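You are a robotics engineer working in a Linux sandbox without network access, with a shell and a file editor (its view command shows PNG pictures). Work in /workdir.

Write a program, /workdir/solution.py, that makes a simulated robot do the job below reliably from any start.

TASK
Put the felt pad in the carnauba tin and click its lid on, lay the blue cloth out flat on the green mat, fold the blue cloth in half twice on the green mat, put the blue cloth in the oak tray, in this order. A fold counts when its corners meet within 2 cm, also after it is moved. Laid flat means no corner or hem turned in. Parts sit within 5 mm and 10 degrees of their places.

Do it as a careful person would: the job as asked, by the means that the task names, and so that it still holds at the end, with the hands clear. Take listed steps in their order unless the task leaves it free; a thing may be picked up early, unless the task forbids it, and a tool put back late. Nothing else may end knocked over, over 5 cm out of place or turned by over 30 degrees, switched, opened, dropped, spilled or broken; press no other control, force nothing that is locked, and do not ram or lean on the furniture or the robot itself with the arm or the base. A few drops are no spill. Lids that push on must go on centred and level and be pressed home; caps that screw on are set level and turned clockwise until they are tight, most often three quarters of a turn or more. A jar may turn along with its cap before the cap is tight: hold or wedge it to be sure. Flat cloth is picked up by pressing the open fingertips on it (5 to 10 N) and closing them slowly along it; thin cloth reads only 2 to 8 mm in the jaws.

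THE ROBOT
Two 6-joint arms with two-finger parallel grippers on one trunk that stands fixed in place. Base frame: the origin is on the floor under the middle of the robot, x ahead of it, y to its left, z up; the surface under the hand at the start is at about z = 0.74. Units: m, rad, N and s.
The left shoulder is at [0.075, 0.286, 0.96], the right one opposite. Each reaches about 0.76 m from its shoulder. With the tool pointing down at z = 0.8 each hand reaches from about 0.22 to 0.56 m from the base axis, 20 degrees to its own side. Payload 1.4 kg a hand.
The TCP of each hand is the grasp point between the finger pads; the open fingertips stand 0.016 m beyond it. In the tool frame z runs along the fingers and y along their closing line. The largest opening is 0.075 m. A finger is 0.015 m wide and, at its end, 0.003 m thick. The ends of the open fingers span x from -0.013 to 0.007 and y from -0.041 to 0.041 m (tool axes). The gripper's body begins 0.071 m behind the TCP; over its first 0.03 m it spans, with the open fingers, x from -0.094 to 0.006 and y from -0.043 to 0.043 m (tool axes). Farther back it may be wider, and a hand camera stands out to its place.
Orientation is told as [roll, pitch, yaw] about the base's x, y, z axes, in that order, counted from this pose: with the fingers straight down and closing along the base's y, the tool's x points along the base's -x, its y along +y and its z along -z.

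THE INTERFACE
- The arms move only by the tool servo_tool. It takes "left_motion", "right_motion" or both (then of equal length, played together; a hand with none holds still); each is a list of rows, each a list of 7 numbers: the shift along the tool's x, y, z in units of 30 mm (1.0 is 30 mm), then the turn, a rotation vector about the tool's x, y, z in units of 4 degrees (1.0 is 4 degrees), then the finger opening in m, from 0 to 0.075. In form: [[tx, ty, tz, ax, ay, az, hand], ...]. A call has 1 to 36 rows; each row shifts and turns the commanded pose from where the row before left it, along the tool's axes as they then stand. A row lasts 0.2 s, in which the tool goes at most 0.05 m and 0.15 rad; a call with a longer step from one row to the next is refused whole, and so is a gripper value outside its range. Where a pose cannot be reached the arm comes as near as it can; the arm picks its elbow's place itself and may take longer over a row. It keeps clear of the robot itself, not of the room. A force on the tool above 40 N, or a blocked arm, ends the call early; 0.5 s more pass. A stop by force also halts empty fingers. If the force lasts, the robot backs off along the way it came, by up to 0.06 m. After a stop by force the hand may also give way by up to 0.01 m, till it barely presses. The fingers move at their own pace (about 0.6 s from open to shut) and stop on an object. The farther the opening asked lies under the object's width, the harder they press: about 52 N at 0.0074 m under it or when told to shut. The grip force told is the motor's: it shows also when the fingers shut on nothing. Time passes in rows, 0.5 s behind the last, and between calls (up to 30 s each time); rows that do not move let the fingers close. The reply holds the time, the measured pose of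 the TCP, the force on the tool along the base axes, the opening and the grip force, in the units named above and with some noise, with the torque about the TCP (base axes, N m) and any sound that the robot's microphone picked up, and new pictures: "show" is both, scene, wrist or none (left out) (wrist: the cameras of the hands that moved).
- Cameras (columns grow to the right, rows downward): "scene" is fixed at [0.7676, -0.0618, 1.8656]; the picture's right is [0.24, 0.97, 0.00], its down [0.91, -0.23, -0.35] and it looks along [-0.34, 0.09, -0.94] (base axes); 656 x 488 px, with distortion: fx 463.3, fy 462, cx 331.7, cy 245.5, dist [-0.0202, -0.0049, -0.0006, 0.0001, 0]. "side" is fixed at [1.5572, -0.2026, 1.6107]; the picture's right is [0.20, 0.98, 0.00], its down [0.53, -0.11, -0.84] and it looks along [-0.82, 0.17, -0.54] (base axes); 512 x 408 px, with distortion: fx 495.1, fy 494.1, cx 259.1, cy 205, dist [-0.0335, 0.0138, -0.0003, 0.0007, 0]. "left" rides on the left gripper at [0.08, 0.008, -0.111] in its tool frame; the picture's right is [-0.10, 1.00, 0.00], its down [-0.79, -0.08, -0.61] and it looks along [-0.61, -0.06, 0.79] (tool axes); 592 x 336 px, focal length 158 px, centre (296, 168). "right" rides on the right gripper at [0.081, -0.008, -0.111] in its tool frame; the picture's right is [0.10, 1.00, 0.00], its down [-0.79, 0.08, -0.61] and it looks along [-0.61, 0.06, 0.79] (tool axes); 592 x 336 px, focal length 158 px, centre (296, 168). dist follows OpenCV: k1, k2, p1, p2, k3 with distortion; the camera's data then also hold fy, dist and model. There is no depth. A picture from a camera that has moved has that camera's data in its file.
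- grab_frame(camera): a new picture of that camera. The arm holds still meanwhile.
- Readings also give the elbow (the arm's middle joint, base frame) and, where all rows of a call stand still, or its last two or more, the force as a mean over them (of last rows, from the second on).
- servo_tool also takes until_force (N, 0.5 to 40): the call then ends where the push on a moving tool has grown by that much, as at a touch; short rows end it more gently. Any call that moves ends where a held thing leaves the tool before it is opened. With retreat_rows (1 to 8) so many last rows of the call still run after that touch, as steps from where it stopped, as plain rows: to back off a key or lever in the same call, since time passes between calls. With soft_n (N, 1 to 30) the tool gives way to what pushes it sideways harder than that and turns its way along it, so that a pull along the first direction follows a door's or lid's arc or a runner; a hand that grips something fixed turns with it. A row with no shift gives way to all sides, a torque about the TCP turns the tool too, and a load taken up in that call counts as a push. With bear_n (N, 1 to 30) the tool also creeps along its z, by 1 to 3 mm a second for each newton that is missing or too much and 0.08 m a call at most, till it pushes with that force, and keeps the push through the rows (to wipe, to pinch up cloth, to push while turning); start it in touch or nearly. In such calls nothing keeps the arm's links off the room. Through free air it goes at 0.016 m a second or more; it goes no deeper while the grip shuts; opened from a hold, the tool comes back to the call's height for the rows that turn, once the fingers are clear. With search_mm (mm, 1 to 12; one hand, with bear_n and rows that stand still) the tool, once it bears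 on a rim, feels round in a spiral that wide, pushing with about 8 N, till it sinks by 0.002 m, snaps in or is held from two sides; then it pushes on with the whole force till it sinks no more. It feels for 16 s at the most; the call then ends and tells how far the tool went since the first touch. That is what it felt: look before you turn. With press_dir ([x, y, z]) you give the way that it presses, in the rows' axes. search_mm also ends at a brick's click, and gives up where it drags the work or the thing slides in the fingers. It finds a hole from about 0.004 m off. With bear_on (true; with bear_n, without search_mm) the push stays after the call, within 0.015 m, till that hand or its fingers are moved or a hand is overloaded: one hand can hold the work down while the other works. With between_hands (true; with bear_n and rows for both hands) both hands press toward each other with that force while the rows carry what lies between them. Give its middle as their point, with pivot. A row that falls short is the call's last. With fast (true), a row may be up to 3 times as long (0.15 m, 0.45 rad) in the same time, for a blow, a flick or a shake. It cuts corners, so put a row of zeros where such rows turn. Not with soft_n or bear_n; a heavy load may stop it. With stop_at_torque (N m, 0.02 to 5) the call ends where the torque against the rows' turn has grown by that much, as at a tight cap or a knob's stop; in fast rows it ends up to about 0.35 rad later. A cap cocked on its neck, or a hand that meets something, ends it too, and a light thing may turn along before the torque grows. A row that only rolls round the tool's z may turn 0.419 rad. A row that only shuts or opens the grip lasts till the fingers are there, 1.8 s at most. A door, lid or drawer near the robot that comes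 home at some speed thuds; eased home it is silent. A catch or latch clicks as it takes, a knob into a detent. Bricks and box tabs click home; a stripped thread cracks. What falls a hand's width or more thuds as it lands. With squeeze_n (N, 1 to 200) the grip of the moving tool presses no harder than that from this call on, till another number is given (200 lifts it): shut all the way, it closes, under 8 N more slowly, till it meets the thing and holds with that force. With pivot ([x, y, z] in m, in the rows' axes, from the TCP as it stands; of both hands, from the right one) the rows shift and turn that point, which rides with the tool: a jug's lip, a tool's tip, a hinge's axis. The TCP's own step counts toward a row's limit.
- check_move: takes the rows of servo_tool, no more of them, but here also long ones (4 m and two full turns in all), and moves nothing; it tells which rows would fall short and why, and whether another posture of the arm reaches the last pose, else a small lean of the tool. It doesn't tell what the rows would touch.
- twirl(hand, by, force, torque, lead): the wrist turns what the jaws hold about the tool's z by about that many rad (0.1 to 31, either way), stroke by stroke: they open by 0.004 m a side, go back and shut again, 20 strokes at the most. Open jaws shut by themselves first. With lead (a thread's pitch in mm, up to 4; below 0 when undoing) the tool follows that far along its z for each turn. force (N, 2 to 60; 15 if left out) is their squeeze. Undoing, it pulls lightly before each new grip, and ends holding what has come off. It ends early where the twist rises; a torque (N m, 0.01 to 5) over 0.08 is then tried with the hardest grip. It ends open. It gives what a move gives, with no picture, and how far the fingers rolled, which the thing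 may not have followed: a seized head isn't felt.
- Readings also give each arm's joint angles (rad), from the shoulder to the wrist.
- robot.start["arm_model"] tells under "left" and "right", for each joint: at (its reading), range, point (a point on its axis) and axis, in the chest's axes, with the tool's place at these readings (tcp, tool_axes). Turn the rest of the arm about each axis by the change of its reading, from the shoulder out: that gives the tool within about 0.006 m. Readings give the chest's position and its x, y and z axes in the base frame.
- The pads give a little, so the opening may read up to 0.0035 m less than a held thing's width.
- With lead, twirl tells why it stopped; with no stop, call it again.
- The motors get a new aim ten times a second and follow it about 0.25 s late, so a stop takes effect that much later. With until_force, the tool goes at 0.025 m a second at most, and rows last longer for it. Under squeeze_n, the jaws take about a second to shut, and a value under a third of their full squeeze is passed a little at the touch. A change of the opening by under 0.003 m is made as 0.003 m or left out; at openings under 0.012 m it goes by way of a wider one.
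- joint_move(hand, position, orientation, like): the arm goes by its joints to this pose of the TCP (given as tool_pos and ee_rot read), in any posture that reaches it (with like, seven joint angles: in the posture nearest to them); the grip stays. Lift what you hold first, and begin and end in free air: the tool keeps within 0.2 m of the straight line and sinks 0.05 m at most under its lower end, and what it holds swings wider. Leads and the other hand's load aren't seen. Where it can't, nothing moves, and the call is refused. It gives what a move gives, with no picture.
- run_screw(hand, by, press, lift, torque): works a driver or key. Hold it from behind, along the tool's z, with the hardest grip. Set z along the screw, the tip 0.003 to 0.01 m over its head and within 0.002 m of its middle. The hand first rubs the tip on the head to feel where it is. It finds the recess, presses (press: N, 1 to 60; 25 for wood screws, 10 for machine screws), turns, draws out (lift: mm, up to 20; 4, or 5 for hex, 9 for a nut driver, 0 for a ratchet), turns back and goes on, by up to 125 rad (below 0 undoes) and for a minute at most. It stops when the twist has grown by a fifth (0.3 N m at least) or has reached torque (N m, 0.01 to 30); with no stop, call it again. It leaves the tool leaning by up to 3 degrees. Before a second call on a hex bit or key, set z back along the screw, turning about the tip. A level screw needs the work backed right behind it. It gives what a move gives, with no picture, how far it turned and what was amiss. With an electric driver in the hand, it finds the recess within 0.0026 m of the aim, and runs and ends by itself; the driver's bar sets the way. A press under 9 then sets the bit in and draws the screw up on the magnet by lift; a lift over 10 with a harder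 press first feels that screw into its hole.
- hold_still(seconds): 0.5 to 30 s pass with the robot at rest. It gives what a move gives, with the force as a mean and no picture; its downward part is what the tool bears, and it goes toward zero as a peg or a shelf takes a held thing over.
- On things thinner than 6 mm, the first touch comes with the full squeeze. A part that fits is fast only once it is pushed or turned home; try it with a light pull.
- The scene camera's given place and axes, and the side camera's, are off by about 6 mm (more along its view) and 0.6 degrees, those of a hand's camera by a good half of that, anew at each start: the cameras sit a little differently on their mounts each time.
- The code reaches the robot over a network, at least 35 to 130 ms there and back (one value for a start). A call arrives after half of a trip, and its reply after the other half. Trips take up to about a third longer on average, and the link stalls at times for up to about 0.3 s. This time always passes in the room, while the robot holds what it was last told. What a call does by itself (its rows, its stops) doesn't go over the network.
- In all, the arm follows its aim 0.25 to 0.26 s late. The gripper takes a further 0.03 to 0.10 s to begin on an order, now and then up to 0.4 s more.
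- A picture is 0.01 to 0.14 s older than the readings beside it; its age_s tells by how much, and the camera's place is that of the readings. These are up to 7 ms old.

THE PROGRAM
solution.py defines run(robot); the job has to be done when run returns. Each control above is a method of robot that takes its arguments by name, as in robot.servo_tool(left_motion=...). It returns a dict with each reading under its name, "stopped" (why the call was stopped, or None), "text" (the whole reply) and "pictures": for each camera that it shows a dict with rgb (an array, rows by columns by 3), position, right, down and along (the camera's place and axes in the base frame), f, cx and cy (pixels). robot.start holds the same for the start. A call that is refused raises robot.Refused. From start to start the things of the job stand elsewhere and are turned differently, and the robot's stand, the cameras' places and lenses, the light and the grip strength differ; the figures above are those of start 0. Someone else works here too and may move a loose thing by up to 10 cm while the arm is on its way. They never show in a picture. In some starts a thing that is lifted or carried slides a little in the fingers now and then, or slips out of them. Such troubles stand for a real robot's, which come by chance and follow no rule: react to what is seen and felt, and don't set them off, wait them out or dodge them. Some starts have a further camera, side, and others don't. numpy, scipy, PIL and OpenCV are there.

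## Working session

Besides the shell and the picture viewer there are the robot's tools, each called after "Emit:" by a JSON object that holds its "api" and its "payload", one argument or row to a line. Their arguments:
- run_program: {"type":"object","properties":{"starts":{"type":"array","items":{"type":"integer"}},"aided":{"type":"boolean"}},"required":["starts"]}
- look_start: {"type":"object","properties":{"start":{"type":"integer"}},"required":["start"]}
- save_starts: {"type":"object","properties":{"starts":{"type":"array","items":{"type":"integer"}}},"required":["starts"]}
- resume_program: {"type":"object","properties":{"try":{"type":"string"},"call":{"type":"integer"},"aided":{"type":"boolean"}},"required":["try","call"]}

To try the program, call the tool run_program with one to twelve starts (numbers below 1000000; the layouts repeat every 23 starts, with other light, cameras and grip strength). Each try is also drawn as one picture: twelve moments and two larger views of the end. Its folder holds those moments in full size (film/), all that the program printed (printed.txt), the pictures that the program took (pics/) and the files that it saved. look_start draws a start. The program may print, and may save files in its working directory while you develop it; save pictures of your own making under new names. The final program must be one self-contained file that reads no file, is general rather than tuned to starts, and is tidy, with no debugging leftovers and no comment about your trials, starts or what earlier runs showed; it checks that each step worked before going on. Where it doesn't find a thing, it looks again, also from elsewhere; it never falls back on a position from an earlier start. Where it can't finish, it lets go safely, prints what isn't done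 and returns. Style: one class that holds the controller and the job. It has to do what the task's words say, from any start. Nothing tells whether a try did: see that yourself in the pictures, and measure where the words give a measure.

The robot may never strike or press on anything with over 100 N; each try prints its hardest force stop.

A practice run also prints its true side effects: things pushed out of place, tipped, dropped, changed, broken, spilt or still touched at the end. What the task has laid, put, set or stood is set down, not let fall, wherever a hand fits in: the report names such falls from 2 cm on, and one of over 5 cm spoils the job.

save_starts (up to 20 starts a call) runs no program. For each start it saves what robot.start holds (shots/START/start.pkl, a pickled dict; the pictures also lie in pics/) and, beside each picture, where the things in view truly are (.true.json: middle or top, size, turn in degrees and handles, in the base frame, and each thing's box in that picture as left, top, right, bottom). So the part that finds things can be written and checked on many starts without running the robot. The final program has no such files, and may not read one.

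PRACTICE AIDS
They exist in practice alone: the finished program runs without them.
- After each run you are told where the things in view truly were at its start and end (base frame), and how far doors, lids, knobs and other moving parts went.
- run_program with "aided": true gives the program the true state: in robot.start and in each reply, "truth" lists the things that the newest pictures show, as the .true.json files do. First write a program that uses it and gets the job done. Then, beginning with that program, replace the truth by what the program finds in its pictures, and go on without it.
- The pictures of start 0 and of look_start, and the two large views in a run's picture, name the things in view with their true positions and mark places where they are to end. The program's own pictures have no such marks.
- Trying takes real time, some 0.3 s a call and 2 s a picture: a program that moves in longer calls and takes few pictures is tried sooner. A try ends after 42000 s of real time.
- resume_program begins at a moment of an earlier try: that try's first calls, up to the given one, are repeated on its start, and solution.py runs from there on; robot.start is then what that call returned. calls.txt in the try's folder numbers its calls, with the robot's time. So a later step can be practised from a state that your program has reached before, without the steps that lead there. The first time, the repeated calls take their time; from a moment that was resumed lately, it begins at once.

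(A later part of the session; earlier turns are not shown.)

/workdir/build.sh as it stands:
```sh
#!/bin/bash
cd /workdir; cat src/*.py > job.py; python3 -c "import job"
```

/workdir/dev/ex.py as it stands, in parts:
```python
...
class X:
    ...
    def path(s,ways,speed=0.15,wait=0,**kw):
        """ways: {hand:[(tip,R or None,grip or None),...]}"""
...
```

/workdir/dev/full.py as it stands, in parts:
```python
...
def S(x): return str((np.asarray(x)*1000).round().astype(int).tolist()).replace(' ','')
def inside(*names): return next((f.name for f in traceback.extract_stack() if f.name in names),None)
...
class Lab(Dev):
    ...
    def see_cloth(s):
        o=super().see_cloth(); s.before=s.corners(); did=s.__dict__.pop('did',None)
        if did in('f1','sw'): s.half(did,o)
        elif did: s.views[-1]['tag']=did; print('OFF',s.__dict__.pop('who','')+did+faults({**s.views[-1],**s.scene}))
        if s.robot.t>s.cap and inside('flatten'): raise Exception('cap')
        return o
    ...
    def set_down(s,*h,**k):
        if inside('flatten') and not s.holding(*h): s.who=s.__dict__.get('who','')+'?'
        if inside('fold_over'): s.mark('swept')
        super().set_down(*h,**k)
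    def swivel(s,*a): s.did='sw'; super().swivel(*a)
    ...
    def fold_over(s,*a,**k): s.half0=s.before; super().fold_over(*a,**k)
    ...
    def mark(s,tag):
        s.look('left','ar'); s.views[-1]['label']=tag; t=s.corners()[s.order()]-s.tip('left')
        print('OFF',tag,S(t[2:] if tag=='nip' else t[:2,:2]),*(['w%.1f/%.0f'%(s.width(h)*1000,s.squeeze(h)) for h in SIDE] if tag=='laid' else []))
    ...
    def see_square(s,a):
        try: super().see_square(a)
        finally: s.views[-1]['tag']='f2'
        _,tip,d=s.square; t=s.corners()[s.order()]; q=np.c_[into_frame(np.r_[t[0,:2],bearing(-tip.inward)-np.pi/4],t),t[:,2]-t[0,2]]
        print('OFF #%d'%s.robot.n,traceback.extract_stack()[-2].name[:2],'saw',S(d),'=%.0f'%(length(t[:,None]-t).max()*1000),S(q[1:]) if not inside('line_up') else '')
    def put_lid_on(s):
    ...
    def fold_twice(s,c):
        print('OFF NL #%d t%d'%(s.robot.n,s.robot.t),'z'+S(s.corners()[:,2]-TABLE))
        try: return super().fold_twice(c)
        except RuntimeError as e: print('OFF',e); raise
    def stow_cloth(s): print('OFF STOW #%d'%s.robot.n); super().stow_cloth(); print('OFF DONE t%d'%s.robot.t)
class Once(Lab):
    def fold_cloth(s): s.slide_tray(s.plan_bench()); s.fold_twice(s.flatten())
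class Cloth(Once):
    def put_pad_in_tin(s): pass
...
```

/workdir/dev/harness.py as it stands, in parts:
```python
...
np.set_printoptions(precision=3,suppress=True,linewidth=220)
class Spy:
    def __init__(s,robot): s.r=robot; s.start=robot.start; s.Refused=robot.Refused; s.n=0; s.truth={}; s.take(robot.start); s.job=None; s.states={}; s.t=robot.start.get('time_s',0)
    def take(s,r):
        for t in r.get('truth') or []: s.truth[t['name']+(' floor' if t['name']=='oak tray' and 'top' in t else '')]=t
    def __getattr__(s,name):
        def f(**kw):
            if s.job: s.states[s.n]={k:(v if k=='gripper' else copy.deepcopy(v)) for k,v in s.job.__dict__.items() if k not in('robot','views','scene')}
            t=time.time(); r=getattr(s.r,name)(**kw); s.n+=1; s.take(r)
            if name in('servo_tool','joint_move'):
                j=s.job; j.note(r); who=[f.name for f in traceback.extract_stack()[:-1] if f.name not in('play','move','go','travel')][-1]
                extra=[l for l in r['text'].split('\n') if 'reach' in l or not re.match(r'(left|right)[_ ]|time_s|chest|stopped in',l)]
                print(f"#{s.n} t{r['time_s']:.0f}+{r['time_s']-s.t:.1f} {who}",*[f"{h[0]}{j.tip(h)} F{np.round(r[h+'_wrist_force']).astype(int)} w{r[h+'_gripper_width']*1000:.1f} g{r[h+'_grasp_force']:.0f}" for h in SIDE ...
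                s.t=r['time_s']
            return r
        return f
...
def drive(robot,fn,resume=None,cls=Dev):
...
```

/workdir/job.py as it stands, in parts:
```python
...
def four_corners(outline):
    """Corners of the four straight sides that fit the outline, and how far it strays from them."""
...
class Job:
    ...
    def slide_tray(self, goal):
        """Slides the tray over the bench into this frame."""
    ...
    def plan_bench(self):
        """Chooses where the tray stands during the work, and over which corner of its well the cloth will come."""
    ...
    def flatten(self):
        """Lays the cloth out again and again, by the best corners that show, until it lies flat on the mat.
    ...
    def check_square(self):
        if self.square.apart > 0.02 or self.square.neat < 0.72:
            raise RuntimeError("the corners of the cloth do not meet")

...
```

```bash
cd /workdir && cat src/10_head.py src/42_cloth_vision.py src/50_ctrl.py
```

```text
"""Packs a waxing kit away: pad into the tin, lid on, cloth laid flat, folded twice, into the tray.

The mat's edges tie the scene camera and both arms into one frame, in which all places are told.
A pose is a 4 x 4 matrix with the tool's axes and the point between the fingertips.
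"""
import re
from collections import namedtuple
from contextlib import suppress
from itertools import permutations, product

import cv2
import numpy as np
from scipy import ndimage
from scipy.interpolate import interp1d
from scipy.optimize import least_squares
from scipy.spatial.transform import Rotation

# The things of the job (m).
TABLE = 0.74
MAT = 0.44
CLOTH = 0.325
TRAY_FLOOR, LEDGE_TOP, TRAY_TOP = TABLE + 0.008, TABLE + 0.018, TABLE + 0.032
TRAY_INNER, TRAY_WALL, TRAY_OUTER, TRAY_LEDGE = 0.104, 0.109, 0.114, 0.198  # from the middle of its well
RUN_UP = 0.31  # from the folded cloth to the middle of the well
Round = namedtuple("Round", "name radius height look bite squeeze", defaults=[None, None])
PAD = Round("felt pad", 0.0195, 0.019, "felt", bite=0.0065, squeeze=15)
TIN = Round("tin", 0.025, 0.032, "wax")  # as it stands out of the ledge
LID = Round("lid", 0.028, 0.013, "metal", bite=0.009, squeeze=200)
RIM = LEDGE_TOP + TIN.height
WAX = LEDGE_TOP + 0.0095  # what the pad lies on in the tin
SEAT = LEDGE_TOP + 0.023  # the lower edge of the lid on the tin
WOOD, BLUE = -0.25, 0.28  # against the mat, wood is less blue than the first, the cloth more than the second

# The robot.
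SIDE = {"left": 1, "right": -1}
OTHER = {"left": "right", "right": "left"}
OPEN, WIDE_PINCH, PINCH = 0.075, 0.072, 0.038
INSET = 0.02  # from a corner of the cloth to the pinch
FEELING = np.array([[0, 0], [-2, 2], [-2, -2], [3, 0], [0, 4], [0, -4]]) / 1000  # steps aside where a part jams
# Ways of laying hanging cloth down (distance still to go, height): shallow while its hem lands.
LAYING = (0.45, 0.32), (0.27, 0.268), (0.17, 0.195), (0.05, 0.045), (0.0, 0.007)
HALVING = (0.26, 0.152), (0.125, 0.103), (0.042, 0.04), (0.0, 0.012)
ROW_TIME, ROW_SHIFT, ROW_TURN, MOST_ROWS = 0.2, 0.03, np.radians(4), 36
UPPER_ARM, FOREARM, WRIST, ELBOW_SET = 0.264, 0.2522, 0.074, 0.2405
TIP_BEYOND_TCP = 0.016
TIP_FROM_WRIST = np.array([0.0441, 0.0, 0.1664 + TIP_BEYOND_TCP])
HAND_CAMERA = np.array([0.081, 0.0, -0.128])
OPEN_TIPS = np.array([[0.0058, -0.0395, 0.0], [0.0058, 0.0395, 0.0]])  # as the hand's camera sees them
JOINTS_LOW = np.array([-1.4, -1.2, 0.75, -1.45, 0.2, -1.95])
JOINTS_HIGH = np.array([1.4, 1.9, 2.9, 1.47, 2.95, 1.95])
JOINTS_SPARE = np.array([0.1, 0.1, 0.15, 0.06, 0.1, 0.1])
JOINT_STIFFNESS = np.array([80.0, 80.0, 80.0, 10.0, 10.0, 10.0])  # N m / rad
TILTS = sorted(0.04 * np.arange(-16, 43), key=abs)
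FINGERS_DOWN = np.diag([-1.0, 1.0, -1.0])
UP = np.array([0.0, 0.0, 1.0])

# How an arm differs from its readings: joint offsets (6), sag (4), shift and turn of its
# mount (6), shift and turn of its camera (6). What is usual, and the spread about that.
USUAL_ERRORS = np.r_[0, 0.004, 0.009, 0, 0, 0, 0.001, 0, 0.0073, 0.002, 0, 0, 0, 0, -0.018, 0, np.zeros(6)]
ERROR_SPREAD = np.r_[0.006, 0.008, 0.008, 0.06, 0.02, 0.04, 0.0003, 0.0005, 0.001, 0.0015,
                     0.025, 0.02, 0.005, 0.003, 0.004, 0.01, 0.0025, 0.0025, 0.004, 0.006, 0.006, 0.006]

Square = namedtuple("Square", "corners tip apart neat")  # folded cloth, open corner, spread there, evenness of its top
Tip = namedtuple("Tip", "place angle inward yaw", defaults=[None])  # yaw: of the hand, if it matters


# ---------------------------------------------------------------- the cloth in pictures

def cloth_outline(view, mat):
    """Places 2 mm apart round the cloth, anticlockwise; None if it does not show."""
    places = grid(mat[:2] + [0.0, 0.05], 0.6, 0.002)
    blue = (from_above(view, "blue", places, TABLE + 0.003) > BLUE) & (into_frame(mat, places)[..., 0] > -MAT / 2 - 0.05)
    mask = largest_patch(morph(morph(blue, cv2.MORPH_OPEN, 1), cv2.MORPH_CLOSE, 5))
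    if mask.sum() < 1000:
        return None
    line = ndimage.gaussian_filter1d(outlines(mask)[0], 1.5, axis=0, mode="wrap")
    line = places[0, 0] + 0.002 * line[:, ::-1]
    along = np.cumsum(length(line - np.roll(line, 1, axis=0)))
    steps = np.arange(0, along[-1], 0.002)
    return np.stack([np.interp(steps, along, part, period=along[-1]) for part in line.T], axis=-1)


def spread_of(outline):
    """The share of the cloth's area that its outline covers."""
    return cv2.contourArea(outline.astype(np.float32)) / CLOTH ** 2


def tips_of(outline):
    """Where the outline juts out: place, inner angle and the way inward."""
    ahead = unit(np.roll(outline, -20, axis=0) - np.roll(outline, -4, axis=0))
    behind = unit(np.roll(outline, 20, axis=0) - np.roll(outline, 4, axis=0))
    angles = (bearing(behind) - bearing(ahead)) % (2 * np.pi)
    chords = length(np.roll(outline, -14, axis=0) - np.roll(outline, 14, axis=0))
    sharpest = (chords == ndimage.minimum_filter1d(chords, 21, mode="wrap")) & (angles < 2.6)
    return [Tip(outline[index], angles[index], heading(bearing(ahead[index]) + angles[index] / 2))
            for index in np.flatnonzero(sharpest)]


def near_any(tip, places):
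    return any(length(tip.place - place) < 0.06 for place in places)


def pairs_of(outline, spent):
    """Pairs of tips for the two hands, with how unlike neighbouring corners they are, the likeliest first.

    Tips at places that are spent count less. Each pair tells whether the cloth lies beyond it.
    """
    pairs = []
    for left, right in permutations(tips_of(outline), 2):
        hem, bulge = left.place - right.place, aside(left.place, right.place, outline)
        if abs(bearing(hem) - np.pi / 2) < 1.3 and 0.18 < length(hem) < 1.12 * CLOTH:
            flaws = (abs(length(hem) - CLOTH) + min(bulge.max(), -bulge.min()) + 0.01 * (bulge.mean() < 0)
                     + 0.04 * (abs(left.angle - np.pi / 2) + abs(right.angle - np.pi / 2))
                     + 0.02 * (near_any(left, spent) + near_any(right, spent)) ** 3)
            pairs.append((flaws, {"left": left, "right": right}, bulge.mean() > 0))
    return sorted((pair for pair in pairs if pair[0] < 0.19), key=lambda pair: pair[0])


def four_corners(outline):
    """Corners of the four straight sides that fit the outline, and how far it strays from them."""
    box = cv2.boxPoints(cv2.minAreaRect(outline.astype(np.float32) * 1000)) / 1000
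    corners = box[np.argsort(bearing(box - box.mean(axis=0)))].astype(float)
    corners = np.roll(corners, -np.argmax([unit(second - first)[0] for first, second in sides_of(corners)]), axis=0)
    for _ in range(3):
        gaps = abs(np.array([aside(first, second, outline) for first, second in sides_of(corners)]))
        lines = []
        for side in range(4):
            points = outline[gaps.argmin(axis=0) == side].astype(np.float32) * 1000
            if len(points) < 10:
                return corners, CLOTH
            dx, dy, x, y = cv2.fitLine(points, cv2.DIST_L1, 0, 0.01, 0.01).ravel()
            lines.append([dy, -dx, (dx * y - dy * x) / 1000])
        crossings = np.cross(np.roll(lines, 1, axis=0), lines)
        if abs(crossings[:, 2]).min() < 0.5:
            return corners, CLOTH
        corners = (crossings[:, :2] / crossings[:, 2:]).astype(float)
    return corners, max(gaps.min(axis=0).max(), 0.7 * length(outline[:, None] - corners).min(axis=0).max())


def corner_tip(corners, index):
    ways = unit(corners[[index - 1, (index + 1) % 4]] - corners[index])
    return Tip(corners[index], np.pi / 2, unit(ways.sum(axis=0)))


def side_middle(view, first, second):
    """The middle of a side of the cloth: at the woven stripe next to halfway, where one shows."""
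    middle, along = (first + second) / 2, unit(second - first)
    steps, depths = np.arange(-0.024, 0.0241, 0.001), np.linspace(0.008, 0.03, 12)
    places = middle + steps[:, None, None] * along + depths[:, None] * heading(bearing(along) + np.pi / 2)
    light = sample(view["rgb"][..., 0], project(view, at_height(places, TABLE + 0.004))).mean(axis=1)
    light = ndimage.gaussian_filter1d(light, 2)
    return middle + steps[light.argmax()] * along * (light.max() > 1.15 * np.median(light))


def halving_line(view, corners):
    """A tip for each hand at the middles of the left and right sides, such that the hands face each other."""
    right, left = side_middle(view, *corners[:2]), side_middle(view, *corners[2:])
    across = unit(right - left)
    return {"left": Tip(left, np.pi, across, bearing(across)), "right": Tip(right, np.pi, -across, bearing(-across))}


def outer_corners(view, tip, height):
    """The two of the cloth's own corners that lie farthest to either side of a tip of several layers."""
    places = grid(tip.place, 0.07, 0.001)
    mask = largest_patch(morph(from_above(view, "blue", places, height) > 0.7 * BLUE, cv2.MORPH_CLOSE, 3))
    if not mask.any():
        raise RuntimeError("the corner of the cloth was not found")
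    ways = heading(bearing(-tip.inward) + np.array([-0.5, 0.5]))
    return places[mask][(places[mask] @ ways.T).argmax(axis=0)]


def top_corner(view, corners, height):
    """How well the stripes on the folded cloth match a flat quarter of it, and where they put its own corner."""
    stripes = np.exp(-((abs(np.arange(-0.068, 0.069, 0.002)) - CLOTH / 12) / 0.003) ** 2).astype(np.float32)
    fits = []
    for angle in bearing(corners[0] - corners[2]) - np.pi / 4 + np.linspace(-0.2, 0.2, 17):
        frame = np.r_[corners.mean(axis=0), angle]
        places = at_height(from_frame(frame, grid([0, 0], 0.094, 0.002)), height)
        light = np.nan_to_num(sample(view["rgb"][..., 0], project(view, places)))
        scores = cv2.matchTemplate(cv2.morphologyEx(light, cv2.MORPH_TOPHAT, disc(3)),
                                   np.maximum.outer(stripes, stripes), cv2.TM_CCOEFF_NORMED)
        shift = 0.002 * np.array(np.unravel_index(scores.argmax(), scores.shape)) - 0.026
        fits.append((scores.max(), from_frame(frame, shift + CLOTH / 4)))
    return max(fits, key=lambda fit: fit[0])


def shortfalls(outline):
    """How far the outline stays short of each of its four corners."""
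    return length(outline[:, None] - four_corners(outline)[0]).min(axis=0)


def is_open(outline):
    """Whether all four sides of the cloth show, whatever its corners do."""
    corners = four_corners(outline)[0]
    return spread_of(outline) > 0.78 and abs(length(np.roll(corners, 1, axis=0) - corners) - CLOTH).max() < 0.05


def misshape(outline, size):
    """How far an outline is from a rectangle of this size along x and y."""
    corners, stray = four_corners(outline)
    sides = length(np.roll(corners, -1, axis=0) - corners)
    return max(stray, abs(sides - np.tile(size, 2)).max() / 2)


# ---------------------------------------------------------------- controller and job

class Job:
    """Drives both arms and does the job. A step that cannot be finished raises RuntimeError."""

    def __init__(self, robot):
        self.robot = robot
        self.clicked = False
        self.note(robot.start)
        self.aim = dict(self.read)
        self.grips = {}
        self.mount = {}
        self.opening = {hand: OPEN for hand in SIDE}
        self.errors = {hand: USUAL_ERRORS.copy() for hand in SIDE}
        self.scene_error = np.zeros(6)
        self.tint = {}
        self.gripper = {}
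        self.scene = self.mat = self.spot = self.tray = self.home = self.entry = self.tin = self.square = None

    # ------------------------------------------------------------ moving

    def note(self, reply):
        self.reading, self.read = reply, {}
        self.clicked |= any(sound in str(reply.get("heard")) for sound in ("snap", "click"))
        for hand in SIDE:
            axes = Rotation.from_euler("xyz", reply[hand + "_ee_rot"]).as_matrix() @ FINGERS_DOWN
            self.read[hand] = pose_of(reply[hand + "_tool_pos"] + TIP_BEYOND_TCP * axes[:, 2], axes)

    def corrected(self, hand, read):
        return true_pose(hand, arm_joints(hand, read), self.errors[hand])

    def as_read(self, hand, pose):
        """What the arm reads when the hand is truly at this pose."""
        read = pose
        for _ in range(3):
            joints = arm_joints(hand, read)
            read = arm_pose(hand, joints) @ np.linalg.inv(true_pose(hand, joints, self.errors[hand])) @ pose
        return read

    def pose(self, hand):
        return self.corrected(hand, self.read[hand])

    def aimed(self, hand):
        return self.corrected(hand, self.aim[hand])

    def tip(self, hand):
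        return self.pose(hand)[:3, 3]

    def width(self, hand):
        return self.reading[hand + "_gripper_width"]

    def squeeze(self, hand):
        return self.reading[hand + "_grasp_force"]

    def can_reach(self, hand, pose):
        return has_room(pose) and reaches(hand, self.as_read(hand, pose))

    def reaching(self, hand, point, lean=0.1, yaw=None):
        """A pose with level fingertips that leans as near to the given angle as the arm allows, or None."""
        yaw = outward(hand, point) if yaw is None else yaw
        poses = (leaning(point, yaw, lean + more) for more in TILTS)
        return next((pose for pose in poses if self.can_reach(hand, pose)), None)

    def nearest_to(self, hand, pose):
        """The pose in reach that comes nearest to this one: tilted if need be, else drawn in."""
        inward = at_height(unit([0.4, 0.3 * SIDE[hand]] - pose[:2, 3]), 0.1)
        for back, tilt in product(np.arange(0, 0.3, 0.01), TILTS):
            near = tilted(shifted(pose, back * inward), outward(hand, pose[:3, 3]), tilt)
            roll = SIDE[hand] * arm_joints(hand, near)[5]
            near = near @ nudge([0, 0, 0, 0, 0, roll - np.clip(roll, -1.8, 1.8)])
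            if reaches(hand, near) and self.can_reach(hand, near):
                return near
        raise RuntimeError("a place lies out of reach")

    def play(self, tracks, **options):
        """Sends each hand's list of (pose as read, opening); tells whether it ran to its end.

        A call also ends where cloth merely shifts in the fingers: then the rest is played.
        """
        while all(tracks.values()):
            motions = {hand + "_motion": [] for hand in tracks}
            for hand, track in tracks.items():
                for pose, opening in track[:MOST_ROWS]:
                    motions[hand + "_motion"].append(row_between(self.aim[hand], pose, opening))
                    self.aim[hand], self.opening[hand] = pose, opening
            self.note(self.robot.servo_tool(**motions, **options))
            shift = re.search(r"row (\d+).*left the tool", self.reading["stopped"] or "")
            tracks = {hand: track[int(shift[1]) - 1 if shift else MOST_ROWS:] for hand, track in tracks.items()}
            if self.reading["stopped"] or "out of reach" in self.reading["text"]:
                for hand in SIDE:
                    self.aim_here(hand)
                if not shift:
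                    return False
                count = max(rows_between(self.aim[hand], track[0][0], 0.15) for hand, track in tracks.items())
                tracks = {hand: [(blend(self.aim[hand], track[0][0], row / count), track[0][1])
                                 for row in range(1, count)] + track for hand, track in tracks.items()}
        return True

    def aim_here(self, hand):
        """Makes the hand's present pose its aim, which is unknown after a call that ended early."""
        self.aim[hand] = self.read[hand]
        with suppress(self.robot.Refused):
            self.note(self.robot.joint_move(hand=hand, position=self.reading[hand + "_tool_pos"],
                                            orientation=self.reading[hand + "_ee_rot"],
                                            like=self.reading[hand + "_joint angles"]))

    def move(self, ways, speed=0.22, opening=None, rows=1, rest=0, calm=False, **options):
        """Moves hands together, each straight through its list of poses (None: stay).

        The fingers go to the opening over the first stretch; a stretch has at least so many rows.
        """
        tracks = {hand: [] for hand in ways}
        now = {hand: (self.aim[hand], self.opening[hand]) for hand in ways}
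        for stretch in zip(*ways.values()):
            goals = {hand: now[hand][0] if pose is None else within_limits(hand, self.as_read(hand, pose))
                     for hand, pose in zip(ways, stretch)}
            count = max(rows, *(rows_between(now[hand][0], goal, speed) for hand, goal in goals.items()))
            for hand, goal in goals.items():
                pose, gap = now[hand]
                change = 0 if opening is None else opening - gap
                tracks[hand] += [(blend(pose, goal, row / count), gap + change * row / count)
                                 for row in range(1, count + 1)]
                now[hand] = tracks[hand][-1]
        if calm:
            tracks = {hand: calmed([(self.aim[hand], self.opening[hand])] + track) for hand, track in tracks.items()}
        return self.play({hand: track + track[-1:] * rest for hand, track in tracks.items()}, **options)

    def go(self, hand, *poses, **options):
        return self.move({hand: poses}, **options)

    def settle(self, goals, within=0.0015, tries=3):
        """Works off what friction leaves between free hands and goals near them."""
        for _ in range(tries):
            misses = {hand: goal[:3, 3] - self.tip(hand) for hand, goal in goals.items()}
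            misses = {hand: miss for hand, miss in misses.items() if within < length(miss) < 0.03}
            if not misses:
                return
            self.play({hand: [(shifted(self.aim[hand], 0.85 * miss), self.opening[hand])] * 2
                       for hand, miss in misses.items()})

    def travel(self, goals, height=TABLE + 0.11, **options):
        """Takes hands to their goals, crossing the bench at no less than this height."""
        ways = {}
        for hand, goal in goals.items():
            start = self.aimed(hand)
            joints = np.linspace(arm_joints(hand, start), arm_joints(hand, goal), 4)
            way = [start] + [arm_pose(hand, between) for between in joints[1:-1]] + [goal]
            ways[hand] = [shifted(pose, UP * max(0, height - pose[2, 3])) for pose in way] + [goal]
        return self.move(ways, **options)

    def park(self, *hands):
        """Opens the hands and swings them out to the sides, clear of the scene camera's view."""
        goals = {hand: self.reaching(hand, [0.18, 0.55 * SIDE[hand], 0.98]) for hand in hands or SIDE}
        goals = {hand: goal for hand, goal in goals.items() if length(goal[:3, 3] - self.tip(hand)) > 0.03}
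        if goals and not self.travel(goals, opening=OPEN):
            for hand, goal in 2 * list(goals.items()):
                self.go(hand, shifted(self.pose(hand), 0.08 * unit(self.tip(hand) - self.tip(OTHER[hand])) * [1, 1, 0]))
                self.travel({hand: goal}, opening=OPEN)

    # ------------------------------------------------------------ looking

    def look(self, camera):
        picture = self.robot.grab_frame(camera=camera)["pictures"][camera]
        rgb = np.asarray(picture["rgb"], np.float32)
        dist = picture.get("dist")
        view = {"rgb": rgb, "grey": rgb.mean(axis=2), "pose": camera_pose(picture),
                "focal": np.array([picture["f"], picture.get("fy") or picture["f"]]),
                "centre": np.array([picture["cx"], picture["cy"]]),
                "dist": np.zeros(5) if dist is None else np.array(dist, float),
                "blind": self.gripper.get(camera, np.zeros(rgb.shape[:2], bool))}
        if camera in SIDE:
            mount = self.mount.setdefault(camera, np.linalg.inv(self.read[camera]) @ view["pose"])
            self.read[camera] = view["pose"] @ np.linalg.inv(mount)  # a hand may creep on after a call
            view["joints"] = arm_joints(camera, self.read[camera])
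            view["pose"] = self.pose(camera) @ mount @ nudge(self.errors[camera][16:])
        else:
            view["pose"] = view["pose"] @ nudge(self.scene_error)
        if self.tint.get(camera) is None:
            self.tint[camera] = mat_tint(view, self.mat)
        tint = self.tint[camera]
        view["colour"] = chroma(rgb) - ((-0.15, -0.22) if tint is None else tint)
        view["blue"] = view["colour"][..., 1] - view["colour"][..., 0]
        return view

    def calibrate(self):
        """Finds the mat, then fits the scene camera and both arms to its edges."""
        for hand in SIDE:
            self.look(hand)
        self.park()
        for _ in range(3):
            self.tint.clear()
            view = self.look("scene")
            self.mat = find_mat(view)
            if self.mat is not None:
                break
        else:
            raise RuntimeError("the green mat was not found")
        self.fit_scene_camera(view)
        views = {hand: [] for hand in SIDE}
        for ahead, aside, height, twist, lean in ((-0.08, 0.32, 0.15, -0.7, 0.0), (0.1, 0.22, 0.16, -0.3, 0.3),
                                                  (0.0, 0.15, 0.2, 0.8, 0.2), (-0.1, 0.15, 0.16, 0.2, -0.1),
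                                                  (-0.1, 0.2, 0.13, -0.1, 0.6)):
            goals = {}
            for hand, side in SIDE.items():
                point = at_height(from_frame(self.mat, [ahead, aside * side]), TABLE + height)
                goals[hand] = self.nearest_to(hand, leaning(point, outward(hand, point) + twist * side, lean))
            self.travel(goals, rest=1)
            for hand in SIDE:
                views[hand].append(self.look(hand))
        for hand in SIDE:
            self.fit_arm(hand, views[hand])

    def fit_scene_camera(self, view):
        rays = sight_lines(view, mat_edge(view))
        spread = np.array([0.006, 0.006, 0.012, 0.01, 0.01, 0.01])

        def misfit(error):
            pixels = off_mat_edge(view["pose"] @ nudge(error * spread), rays, self.mat) * view["focal"][0]
            return np.r_[2 * pixels, error]

        self.scene_error = spread * least_squares(misfit, np.zeros(6), loss="soft_l1").x

    def fit_arm(self, hand, views):
        mount = self.mount[hand]
        self.gripper[hand], tips = gripper_shape(views, project({**views[0], "pose": mount}, OPEN_TIPS))
        sightings = [(view["joints"], sight_lines(view, mat_edge(view))) for view in views]

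        def misfit(scaled, tolerance):
            errors = USUAL_ERRORS + ERROR_SPREAD * scaled
            camera = mount @ nudge(errors[16:])
            pixels = views[0]["focal"][0] * np.concatenate(
                [off_mat_edge(true_pose(hand, joints, errors) @ camera, rays, self.mat)
                 for joints, rays in sightings])
            off_tips = project({**views[0], "pose": camera}, OPEN_TIPS) - tips
            return np.r_[scaled, 3 * off_tips.ravel(), 0.6 * tolerance * np.arctan(pixels / tolerance)]

        scaled = np.zeros(len(USUAL_ERRORS))
        for tolerance in (15, 4, 1.5):
            fit = least_squares(misfit, scaled, args=(tolerance,), ftol=1e-3, max_nfev=15)
            scaled = fit.x
        self.errors[hand] = USUAL_ERRORS + ERROR_SPREAD * scaled
        return np.median(abs(fit.fun[len(scaled):])) / 0.6
```

```bash
cd /workdir && cat src/20_geom.py src/60_tray.py
```

```text
# ---------------------------------------------------------------- geometry

def turn(axis, angle):
    """Rotation about the x, y or z axis."""
    i, j = {"x": (1, 2), "y": (2, 0), "z": (0, 1)}[axis]
    matrix = np.eye(3)
    matrix[i, i] = matrix[j, j] = np.cos(angle)
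    matrix[j, i], matrix[i, j] = np.sin(angle), -np.sin(angle)
    return matrix


def pose_of(point, axes):
    pose = np.eye(4)
    pose[:3, :3], pose[:3, 3] = axes, point
    return pose


def nudge(values):
    """The pose made by a shift and a rotation vector."""
    return pose_of(values[:3], cv2.Rodrigues(np.array(values[3:6], float))[0])


def placed(pose, point):
    return pose_of(point, pose[:3, :3])


def shifted(pose, shift):
    return placed(pose, pose[:3, 3] + shift)


def raised(poses, height):
    return {hand: shifted(pose, height * UP) for hand, pose in poses.items()}


def yaw_of(pose):
    """The heading of a tool, counted as if it were swung upright."""
    axes = pose[:3, :3] @ FINGERS_DOWN
    return np.arctan2(axes[1, 0] - axes[0, 1], axes[0, 0] + axes[1, 1])


def carried(pose, points):
    return np.asarray(points) @ pose[:3, :3].T + pose[:3, 3]


def turn_between(first, second):
    return Rotation.from_matrix(first[:3, :3].T @ second[:3, :3]).as_rotvec()


def blend(first, second, part):
    axes = first[:3, :3] @ cv2.Rodrigues(turn_between(first, second) * part)[0]
    return pose_of(first[:3, 3] * (1 - part) + second[:3, 3] * part, axes)


def at_height(points, height):
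    points = np.asarray(points, float)[..., :2]
    return np.concatenate([points, np.full(points.shape[:-1] + (1,), height)], axis=-1)


def length(vectors):
    return np.linalg.norm(vectors, axis=-1)


def unit(vectors):
    return vectors / (length(vectors)[..., None] + 1e-12)


def heading(angle):
    return np.stack([np.cos(angle), np.sin(angle)], axis=-1)


def bearing(vector):
    return np.arctan2(vector[..., 1], vector[..., 0])


def wrapped(angle, period=2 * np.pi):
    return (angle + period / 2) % period - period / 2


def from_frame(frame, points):
    """Points told in a frame (x, y, yaw) on the table, as places on the table."""
    return np.asarray(points) @ turn("z", frame[2])[:2, :2].T + frame[:2]


def into_frame(frame, points):
    return (np.asarray(points)[..., :2] - frame[:2]) @ turn("z", frame[2])[:2, :2]


def rectangle(frame, size):
    """Corners in the order near right, far right, far left, near left (at yaw 0)."""
    return from_frame(frame, np.array([[-1, -1], [1, -1], [1, 1], [-1, 1]]) * np.asarray(size) / 2)


def line_between(poses):
    """The middle, bearing and length of the line from the right hand's pose to the left's."""
    left, right = (poses[hand][:2, 3] for hand in SIDE)
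    return (left + right) / 2, bearing(left - right), length(left - right)


def sides_of(corners):
    return zip(corners, np.roll(corners, -1, axis=0))


def aside(first, second, points):
    """How far points lie to the left of the line from first to second."""
    return (points - first) @ heading(bearing(second - first) + np.pi / 2)


# ---------------------------------------------------------------- arms

def shoulder(hand):
    return np.array([0.06, 0.3 * SIDE[hand], 0.96])


def arm_pose(hand, joints):
    side = SIDE[hand]
    slopes = np.array([joints[1], joints[1] + joints[2] - ELBOW_SET, joints[1:4].sum()])
    links = np.array([UPPER_ARM, FOREARM, WRIST])
    swing = turn("z", -side * joints[0])
    wrist = swing @ [0.02 + links @ np.sin(slopes), 0, links @ np.cos(slopes)]
    axes = (swing @ turn("y", slopes[2] - np.pi) @ turn("x", side * (joints[4] - np.pi / 2))
            @ turn("z", side * joints[5]) @ FINGERS_DOWN)
    return pose_of(shoulder(hand) + wrist + axes @ TIP_FROM_WRIST, axes)


def arm_joints(hand, pose):
    side = SIDE[hand]
    wrist = carried(pose, -TIP_FROM_WRIST) - shoulder(hand)
    swing = bearing(wrist)
    axes = turn("z", -swing) @ pose[:3, :3] @ FINGERS_DOWN
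    lean = -np.arctan2(axes[0, 2], axes[2, 2])
    tilt = -np.arcsin(np.clip(axes[1, 2], -1, 1))
    roll = np.arctan2(axes[1, 0], axes[1, 1])
    out = length(wrist[:2]) - 0.02 - WRIST * np.sin(lean)
    up = wrist[2] + WRIST * np.cos(lean)
    cosine = (out ** 2 + up ** 2 - UPPER_ARM ** 2 - FOREARM ** 2) / (2 * UPPER_ARM * FOREARM)
    bend = np.arccos(np.clip(cosine, -1, 1))
    lift = np.arctan2(out, up) - np.arctan2(FOREARM * np.sin(bend), UPPER_ARM + FOREARM * np.cos(bend))
    elbow = bend + ELBOW_SET
    return np.array([-side * swing, lift, elbow, np.pi - lean - lift - elbow,
                     np.pi / 2 + side * tilt, side * roll])


def reaches(hand, pose):
    joints = arm_joints(hand, pose)
    return bool((joints > JOINTS_LOW).all() and (joints < JOINTS_HIGH).all())


def within_limits(hand, pose):
    joints, low = arm_joints(hand, pose), JOINTS_LOW - JOINTS_SPARE
    drawn_in = max(0, low[2] - joints[2]) * np.array([0, -0.5, 1, -0.5, 0, 0])
    return arm_pose(hand, np.clip(joints + drawn_in, low, JOINTS_HIGH + JOINTS_SPARE))


def has_room(pose):
    """Whether a hand and its camera keep clear of the bench and of the robot's chest."""
    (x, y, z), camera = pose[:3, 3], carried(pose, HAND_CAMERA)
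    off_chest = z > 0.9 or ((x > 0.235 or abs(y) > 0.48) and (camera[0] > 0.183 or abs(camera[1]) > 0.48))
    return off_chest and camera[2] > TABLE + 0.03


def true_pose(hand, joints, errors):
    """Where the hand is when its joints read so."""
    wrist_load = 1.3 * np.sin(joints[1:4].sum())
    elbow_load = wrist_load + 5 * np.sin(joints[1] + joints[2] - ELBOW_SET)
    shoulder_load = elbow_load + 8 * np.sin(joints[1])
    sag = [0, errors[6] * shoulder_load, errors[7] * elbow_load,
           errors[8] * wrist_load + errors[9] * np.tanh(10 * wrist_load), 0, 0]
    pose = shifted(arm_pose(hand, joints + errors[:6] + sag), -shoulder(hand))
    return shifted(nudge(errors[10:16]) @ pose, shoulder(hand))


def pushing(hand, pose, force):
    """The aim at which the soft joints bear on the fingertips with this force, and with no other."""
    joints = arm_joints(hand, pose)
    levers = [(arm_pose(hand, joints + 1e-4 * step) - arm_pose(hand, joints))[:3, 3] / 1e-4 for step in np.eye(6)]
    return arm_pose(hand, joints + np.array(levers) @ force / JOINT_STIFFNESS)


def pressed(poses, force):
    return {hand: pushing(hand, pose, -force * UP) for hand, pose in poses.items()}


def row_between(first, second, opening):
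    """The row of servo_tool that leads from one pose to the next."""
    tcp = [0, 0, -TIP_BEYOND_TCP]
    shift = (carried(second, tcp) - carried(first, tcp)) @ first[:3, :3]
    return np.r_[shift / ROW_SHIFT, turn_between(first, second) / ROW_TURN, np.clip(opening, 0, OPEN)].tolist()


def rows_between(first, second, speed):
    return 1 + int(max(length(second[:3, 3] - first[:3, 3]) / (speed * ROW_TIME),
                       length(turn_between(first, second)) / 0.14))


def calmed(track):
    """A track of (pose, opening) averaged over one swing of the hanging cloth, so that it sets off none."""
    track = track[:1] + track + track[-1:] * 2
    points = ndimage.uniform_filter1d([pose[:3, 3] for pose, _ in track], 5, axis=0, mode="nearest")
    return [(placed(pose, point), opening) for (pose, opening), point in zip(track, points)]


def outward(hand, point):
    return bearing(np.asarray(point)[:2] - shoulder(hand)[:2])


def leaning(point, yaw, lean):
    """Fingertips level with each other, leaning from straight down toward the heading yaw."""
    return pose_of(point, turn("z", yaw) @ turn("y", -lean) @ FINGERS_DOWN)


def turned(pose, angle):
    return pose_of(pose[:3, 3], turn("z", angle) @ pose[:3, :3])


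def tilted(pose, toward, angle):
    return pose_of(pose[:3, 3], turn("z", toward) @ turn("y", -angle) @ turn("z", -toward) @ pose[:3, :3])



    def views_of(self, place, height):
        """Pictures of a place, one after the other: the scene camera's, then the right hand's from above."""
        self.park()
        yield self.look("scene")
        for shift in ([0.0, 0.0], [-0.06, 0.06], [0.0, -0.08]):
            point = at_height(place + shift, TABLE + height)
            self.travel({"right": self.nearest_to("right", leaning(point, outward("right", point), -0.4))}, rest=1)
            yield self.look("right")

    # ------------------------------------------------------------ the tray

    def see_tray(self, near):
        for view in self.views_of(near, 0.2):
            tray = find_tray(view, self.mat)
            if tray is not None:
                self.tray = tray
                return
        raise RuntimeError("the oak tray was not found")

    def wall_grip(self, goal):
        """The poses from and to which to slide the tray, by the wall that lies most in line with its middle."""
        grips = []
        for side, along in product(np.pi * np.array([0.5, 1, 1.5]), np.linspace(-0.07, 0.07, 8)):
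            wall = TRAY_WALL * heading(side) + along * heading(side + np.pi / 2)
            first, last = from_frame(self.tray, wall), from_frame(goal, wall)
            facing = outward("right", (first + last) / 2)
            yaw = facing + wrapped(self.tray[2] + side + np.pi / 2 - facing, np.pi)
            ends = [self.reaching("right", at_height(place, TRAY_FLOOR + 0.015), yaw=yaw + angle)
                    for place, angle in ((first, 0), (last, wrapped(goal[2] - self.tray[2])))]
            if all(end is not None for end in ends):
                lever = abs(aside(first, last, from_frame(self.tray, [0.04, 0])))
                grips.append((lever + 0.3 * max(end[2, 2] for end in ends), *ends))
        if not grips:
            raise RuntimeError("the tray is out of reach")
        return min(grips, key=lambda grip: grip[0])[1:]

    def slide_tray(self, goal):
        """Slides the tray over the bench into this frame."""
        for within in (0.012, 0.016, 0.02, 0.028, 0.036):
            if length(goal[:2] - self.tray[:2]) < within and abs(wrapped(goal[2] - self.tray[2])) < 6 * within:
                return
            start, end = self.wall_grip(goal)
            self.travel({"right": shifted(start, 0.025 * UP)}, opening=0.028)
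            self.settle({"right": shifted(start, 0.025 * UP)}, within=0.003)
            self.go("right", start, speed=0.08)
            self.go("right", None, opening=0.0, squeeze_n=200)
            if self.width("right") > 0.004:
                self.go("right", end, speed=0.06, rest=2)
                self.go("right", shifted(end, np.clip(end[:3, 3] - self.tip("right"), -0.04, 0.04)), speed=0.06)
                self.go("right", self.pose("right"))
            self.let_go("right", opening=0.024)
            self.see_tray(goal[:2])
        raise RuntimeError("the tray would not slide")

    def plan_bench(self):
        """Chooses where the tray stands during the work, and over which corner of its well the cloth will come."""
        reach = from_frame(self.tray, list(product((-TRAY_OUTER, TRAY_LEDGE), (-TRAY_OUTER, TRAY_OUTER))))
        away = min(0, self.spot[1] - CLOTH / 2 - 0.045 - reach[:, 1].max())
        plans = []
        for corner, hindrance in ((-1, 0.6), (1, 0.15), (3, 0.0), (5, 0.0)):
            way = self.tray[2] + corner * np.pi / 4
            start = self.tray[0] + RUN_UP * np.cos(way)
            ahead = np.clip(start, max(self.mat[0] - 0.12, 0.35), 0.6) - start
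            plans.append((abs(wrapped(way - np.pi / 2)) + hindrance + 4 * abs(ahead), ahead, corner * np.pi / 4))
        _, ahead, self.entry = min(plans)
        to_bench_edge = min(0, self.mat[0] - MAT / 2 - 0.015 - reach[:, 0].min())
        return self.tray + [max(ahead, to_bench_edge), away, 0]

    # ------------------------------------------------------------ pad, tin and lid

    def spy(self, view, thing, near, reach):
        """The middle of the top of pad or lid, if it shows near a place."""
        for within in (reach, 0.02):
            on_tin = thing is LID and length(near - self.tin) < 0.02
            level = SEAT if on_tin else level_at(self.tray, near)
            near = find_round(view, thing, near, within, level, thing.look)
            if near is None:
                return None
        return at_height(near, level + thing.height)

    def seek(self, thing):
        middle = from_frame(self.tray, [0.07, 0])
        for view in self.views_of(middle, 0.16):
            top = self.spy(view, thing, middle, 0.3)
            if top is not None:
                return top
        raise RuntimeError(f"the {thing.name} was not found")

    def views_of_tin(self):
        for height in (0.035, 0.06):
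            above = self.reaching("right", at_height(self.tin, RIM + height), 0.2)
            if above is None:
                raise RuntimeError("the tin is out of reach")
            self.travel({"right": above}, height=above[2, 3], opening=OPEN, rest=1)
            yield self.look("right")

    def seek_tin(self):
        """Finds the open tin on the tray's ledge, and measures its place from close by."""
        ledge = from_frame(self.tray, [(TRAY_OUTER + TRAY_LEDGE) / 2, 0])
        for view in self.views_of(ledge, 0.16):
            self.tin = find_round(view, TIN, ledge, 0.12, LEDGE_TOP, TIN.look)
            for close in () if self.tin is None else self.views_of_tin():
                place = find_round(close, TIN, self.tin, 0.03, LEDGE_TOP, TIN.look)
                if place is not None:
                    self.tin = place
                    return
        raise RuntimeError("the tin was not found")

    def grip_round(self, top, opening):
        """The pose at a round thing's top that keeps the fingers off tin and walls, with a lean that suits the tin."""
        def cramped(twist):
            fingers = rectangle(np.r_[top[:2], outward("right", top) + twist], (0.024, opening + 0.01))
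            walls = abs(abs(into_frame(self.tray, fingers)).max(axis=1) - TRAY_WALL) - 0.005
            return 0.002 * abs(twist) - min(walls.min(), length(fingers - self.tin).min() - 0.034, 0.006)

        twists = sorted(np.arange(-1.5, 1.6, 0.25), key=cramped)
        for twist_at_tin, twist, lean in product((0, -0.4, -0.8, 0.8), twists, np.arange(0.1, 0.8, 0.04)):
            grip = leaning(top, outward("right", top) + twist, lean)
            at_tin = leaning(at_height(self.tin, SEAT), outward("right", self.tin) + twist_at_tin, lean)
            if all(self.can_reach("right", shifted(pose, up * UP)) for pose in (grip, at_tin) for up in (-0.02, 0.05)):
                return grip, at_tin
        raise RuntimeError("a part lies out of reach")

    def fetch(self, thing):
        """Picks pad or lid up once it stays where it was seen; the pose that holds it on the tin's seat, or None."""
        top, opening = self.seek(thing), 2 * thing.radius + 0.016
        for _ in range(5):
            grip, at_tin = self.grip_round(top, opening)
            self.travel({"right": shifted(grip, 0.012 * UP)}, height=TRAY_TOP + 0.045, opening=opening, rest=2)
            seen, top = top, self.spy(self.look("right"), thing, top[:2], 0.12)
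            if top is None:
                top = self.seek(thing)
            elif length(top - seen) < 0.008:
                break
        else:
            return None
        self.settle({"right": placed(grip, top + 0.005 * UP)})
        self.settle({"right": placed(grip, top - thing.bite * UP)}, tries=2)
        self.go("right", None, opening=0.0, squeeze_n=thing.squeeze)
        depth = top[2] - self.tip("right")[2]
        if self.holds(thing):
            self.go("right", placed(grip, at_height(top, max(top[2], TRAY_TOP + thing.height))), speed=0.1)
        if self.holds(thing):
            return shifted(at_tin, (thing.height - depth) * UP)
        self.let_go("right", opening=opening)
        return None

    def holds(self, thing):
        return -0.011 < self.width("right") - 2 * thing.radius < 0.005

    def bring(self, thing, seated):
        """Carries pad or lid over the tin; the seated pose, corrected for how it sits in the fingers, or None."""
        above = shifted(seated, 0.02 * UP)
        self.go("right", shifted(above, at_height(0.06 * unit(self.tip("right")[:2] - self.tin), 0)), above,
                speed=0.1, rest=1)
        view = self.look("right")
        tip = self.tip("right")
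        middle = find_round(view, thing, tip, thing.radius / 2, tip[2] + SEAT - seated[2, 3], "felt", "metal")
        if not self.holds(thing):
            self.let_go("right", opening=OPEN)
            return None
        return seated if middle is None else shifted(seated, at_height(tip[:2] - middle, 0))

    def release_pad(self, seated):
        """Feels for the tin's mouth with the pad, and lets go as low as the fingers can still open over the rim."""
        for miss in FEELING:
            at_rim = placed(seated, at_height(from_frame(np.r_[seated[:2, 3], yaw_of(seated)], 1.5 * miss), RIM))
            self.settle({"right": shifted(at_rim, 0.016 * UP)}, within=0.001)
            self.settle({"right": shifted(at_rim, 0.005 * UP)}, tries=2)
            if self.tip("right")[2] < RIM + 0.009:
                break
        for height in (0.009, 0.013, 0.017):
            self.go("right", None, opening=0.048)
            if self.width("right") > 0.045:
                break
            self.go("right", None, opening=0.0)
            self.settle({"right": shifted(at_rim, height * UP)}, tries=2)
        self.withdraw("right")

    def pad_is_seated(self):
        return any(find_round(view, PAD, self.tin, 0.008, WAX, PAD.look) is not None for view in self.views_of_tin())

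    def stroke_rim(self, angle):
        """Passes the shut fingers over the tin from one side, so that a pad that caught on its rim tips in."""
        over = self.nearest_to("right", leaning(at_height(self.tin, RIM + 0.007), outward("right", self.tin), 0.1))
        beside = shifted(over, at_height(0.055 * heading(yaw_of(over) + angle), 0))
        self.travel({"right": beside}, opening=0.0)
        self.go("right", over, speed=0.04)

    def put_pad_in_tin(self):
        self.seek_tin()
        for _ in range(6):
            seated = self.fetch(PAD)
            seated = None if seated is None else self.bring(PAD, seated)
            if seated is not None:
                self.release_pad(seated)
            for angle in np.pi * np.array([0, 1, 0.5, -0.5, 0]):
                if self.pad_is_seated():
                    return
                if seated is not None:
                    self.stroke_rim(angle)
        raise RuntimeError("the pad would not go into the tin")

    def seat_lid(self, seated):
        """Hooks the tilted lid over the tin's near rim and rolls it level; tells whether it sank onto its seat."""
        yaw, middle = yaw_of(seated), at_height(self.tin, SEAT + LID.height / 2)

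        def held(out, up, tilt=0.0):
            swing = tilted(pose_of(middle, np.eye(3)), yaw, tilt) @ shifted(seated, -middle)
            return shifted(swing, at_height(out * heading(yaw), up))

        self.go("right", held(-0.008, 0.027, 0.33))
        self.settle({"right": held(-0.008, 0.012, 0.33)})
        self.settle({"right": held(0.003, 0.011, 0.33)})
        self.go("right", held(0.008, 0.001), held(0.0, -0.005), rows=6, rest=1)
        return self.tip("right")[2] < seated[2, 3] + 0.004

    def press_home(self):
        """Bears down harder and harder until a click is heard, then eases off."""
        pose = self.pose("right")
        for force in range(9, 46, 4):
            if self.clicked or not self.go("right", pushing("right", pose, -force * UP), rows=2):
                break
        self.go("right", pose, rows=3)

    def put_lid_on(self):
        for _ in range(5):
            seated, self.clicked = self.fetch(LID), False
            for miss in FEELING:
                aim = None if seated is None else self.bring(LID, seated)
                if aim is None:
                    break
                if self.seat_lid(shifted(aim, turn("z", yaw_of(aim)) @ at_height(miss, 0))) or self.clicked:
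                    self.press_home()
                if self.clicked:
                    break
                self.go("right", shifted(aim, 0.03 * UP), speed=0.08)
            else:
                in_well = shifted(seated, at_height(self.tray[:2] - self.tin, TRAY_FLOOR - SEAT))
                self.travel({"right": self.nearest_to("right", in_well)}, height=RIM + 0.03, speed=0.1)
            self.let_go("right", opening=OPEN)
            if self.clicked and any(self.spy(view, LID, self.tin, 0.02) is not None for view in self.views_of_tin()):
                return
        raise RuntimeError("the lid would not click on")
```

```bash
cd /workdir && python - <<'E'
s=open('dev/full.py').read()
s=s.replace("        if inside('fold_over'): s.mark('swept')\n","")
s=s.replace("_,tip,d=s.square;","_,tip,d,neat=s.square;")
s=s.replace("'saw',S(d),","'saw',S(d),'n%.0f'%(100*neat),")
s=s.replace("""    def fold_cloth(s): s.slide_tray(s.plan_bench()); s.fold_twice(s.flatten())
""","""    def check_square(s): pass
    def put_cloth_away(s): s.slide_tray(s.plan_bench()); s.fold_twice(s.flatten()); s.stow_cloth()
""")
open('dev/full.py','w').write(s)
E
cat > solution.py <<'E'
import sys; sys.path.insert(0,'/workdir/dev')
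from full import *
def exp(j):
    o=j.see_cloth(); j.fold_over(four_corners(o)[0]); j.see_square(np.pi/4); j.stow_cloth()
def run(robot): drive(robot,exp,resume=('157_start5',132),cls=Once)
E
./build.sh; cat dev/of.py
```

```text
import sys,glob,os
for a in sys.argv[1:]:
  for p in sorted(glob.glob(f'/workdir/runs/{a}' if '_' in a else f'/workdir/runs/{a}_*'),key=lambda p:int(p.split('start')[1])):
    r=os.path.basename(p); print(r[:3]+'/'+r.split('start')[1],' | '.join(l[4:].strip() for l in open(p+'/log.txt') if l.startswith(('OFF','RESULT EXC','Stopped'))).replace('| NL','\n   '))
```

Emit:
{"api": "resume_program", "payload": {
  "try": "157_start5",
  "call": 132,
  "aided": true
}}

```text
start 5: the program crashed; ended at 259 s after 0 calls; force stops 0; side effects: none; picture: runs/164_start5/film.png
truly, at the start (base frame, m): felt pad middle [0.456, -0.479, 0.757], turned -21.0 degrees; carnauba tin lid middle [0.469, -0.628, 0.765], turned -111.0 degrees; blue cloth middle [0.556, 0.204, 0.76], its own corners [[0.527, 0.264, 0.741], [0.475, 0.183, 0.753], [0.625, 0.195, 0.741], [0.6, 0.32, 0.741]], 22% lying open; green mat top [0.52, -0.13, 0.74], turned -90.0 degrees; oak tray top [0.483, -0.466, 0.748], turned -21.0 degrees; carnauba wax tin middle [0.38, -0.594, 0.769], turned -21.0 degrees; oak tray middle [0.468, -0.505, 0.756], turned -21.0 degrees
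truly, at the end (base frame, m): felt pad middle [0.497, -0.477, 0.757], turned -21.0 degrees; carnauba tin lid middle [0.51, -0.626, 0.765], turned -111.0 degrees; blue cloth middle [0.484, -0.028, 0.742], its own corners [[0.653, 0.035, 0.747], [0.652, 0.034, 0.741], [0.327, 0.063, 0.741], [0.327, 0.063, 0.743]], 51% lying open; green mat top [0.52, -0.13, 0.74], turned -90.0 degrees; oak tray top [0.524, -0.464, 0.748], turned -21.0 degrees; carnauba wax tin middle [0.421, -0.592, 0.769], turned -21.0 degrees; oak tray middle [0.509, -0.503, 0.756], turned -21.0 degrees
Traceback (most recent call last):
  File "solution.py", line 5, in run
    def run(robot): drive(robot,exp,resume=('157_start5',132),cls=Once)
                    ~~~~~^^^^^^^^^^^^^^^^^^^^^^^^^^^^^^^^^^^^^^^^^^^^^^
  File "/workdir/dev/harness.py", line 47, in drive
    j=cls(robot,state_at(*resume) if resume else None); msg=None
                ~~~~~~~~^^^^^^^^^
  File "/workdir/dev/harness.py", line 66, in state_at
    S=pickle.load(open(f'/workdir/runs/{run}/states.pkl','rb')); return dict(dict(grips={}),**S[n])|dict(aim=S[n-1]['aim'],opening=S[n-1]['opening'])
TypeError: Square.__new__() missing 1 required positional argument: 'neat'
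```

```bash
cd /workdir && python - <<'E'
s=open('dev/harness.py').read()
s=s.replace("class Spy:","Square.__new__.__defaults__=(None,)\nclass Spy:")
open('dev/harness.py','w').write(s)
E
```

```text
(no output)
```

Emit:
{"api": "resume_program", "payload": {
  "try": "157_start5",
  "call": 132,
  "aided": true
}}

```text
start 5: the program ran to its end; ended at 386 s after 70 calls; force stops 0; side effects: none; picture: runs/165_start5/film.png
truly, at the start (base frame, m): felt pad middle [0.456, -0.479, 0.757], turned -21.0 degrees; carnauba tin lid middle [0.469, -0.628, 0.765], turned -111.0 degrees; blue cloth middle [0.556, 0.204, 0.76], its own corners [[0.527, 0.264, 0.741], [0.475, 0.183, 0.753], [0.625, 0.195, 0.741], [0.6, 0.32, 0.741]], 22% lying open; green mat top [0.52, -0.13, 0.74], turned -90.0 degrees; oak tray top [0.483, -0.466, 0.748], turned -21.0 degrees; carnauba wax tin middle [0.38, -0.594, 0.769], turned -21.0 degrees; oak tray middle [0.468, -0.505, 0.756], turned -21.0 degrees
truly, at the end (base frame, m): felt pad middle [0.515, -0.513, 0.757], turned -26.0 degrees; carnauba tin lid middle [0.51, -0.626, 0.765], turned -111.0 degrees; blue cloth middle [0.52, -0.456, 0.756], its own corners [[0.559, -0.555, 0.751], [0.561, -0.553, 0.749], [0.562, -0.451, 0.753], [0.562, -0.561, 0.76]], 25% lying open; green mat top [0.52, -0.13, 0.74], turned -90.0 degrees; oak tray top [0.524, -0.464, 0.748], turned -21.0 degrees; carnauba wax tin middle [0.421, -0.592, 0.769], turned -21.0 degrees; oak tray middle [0.509, -0.503, 0.756], turned -21.0 degrees
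 real 441 cpu 2
```

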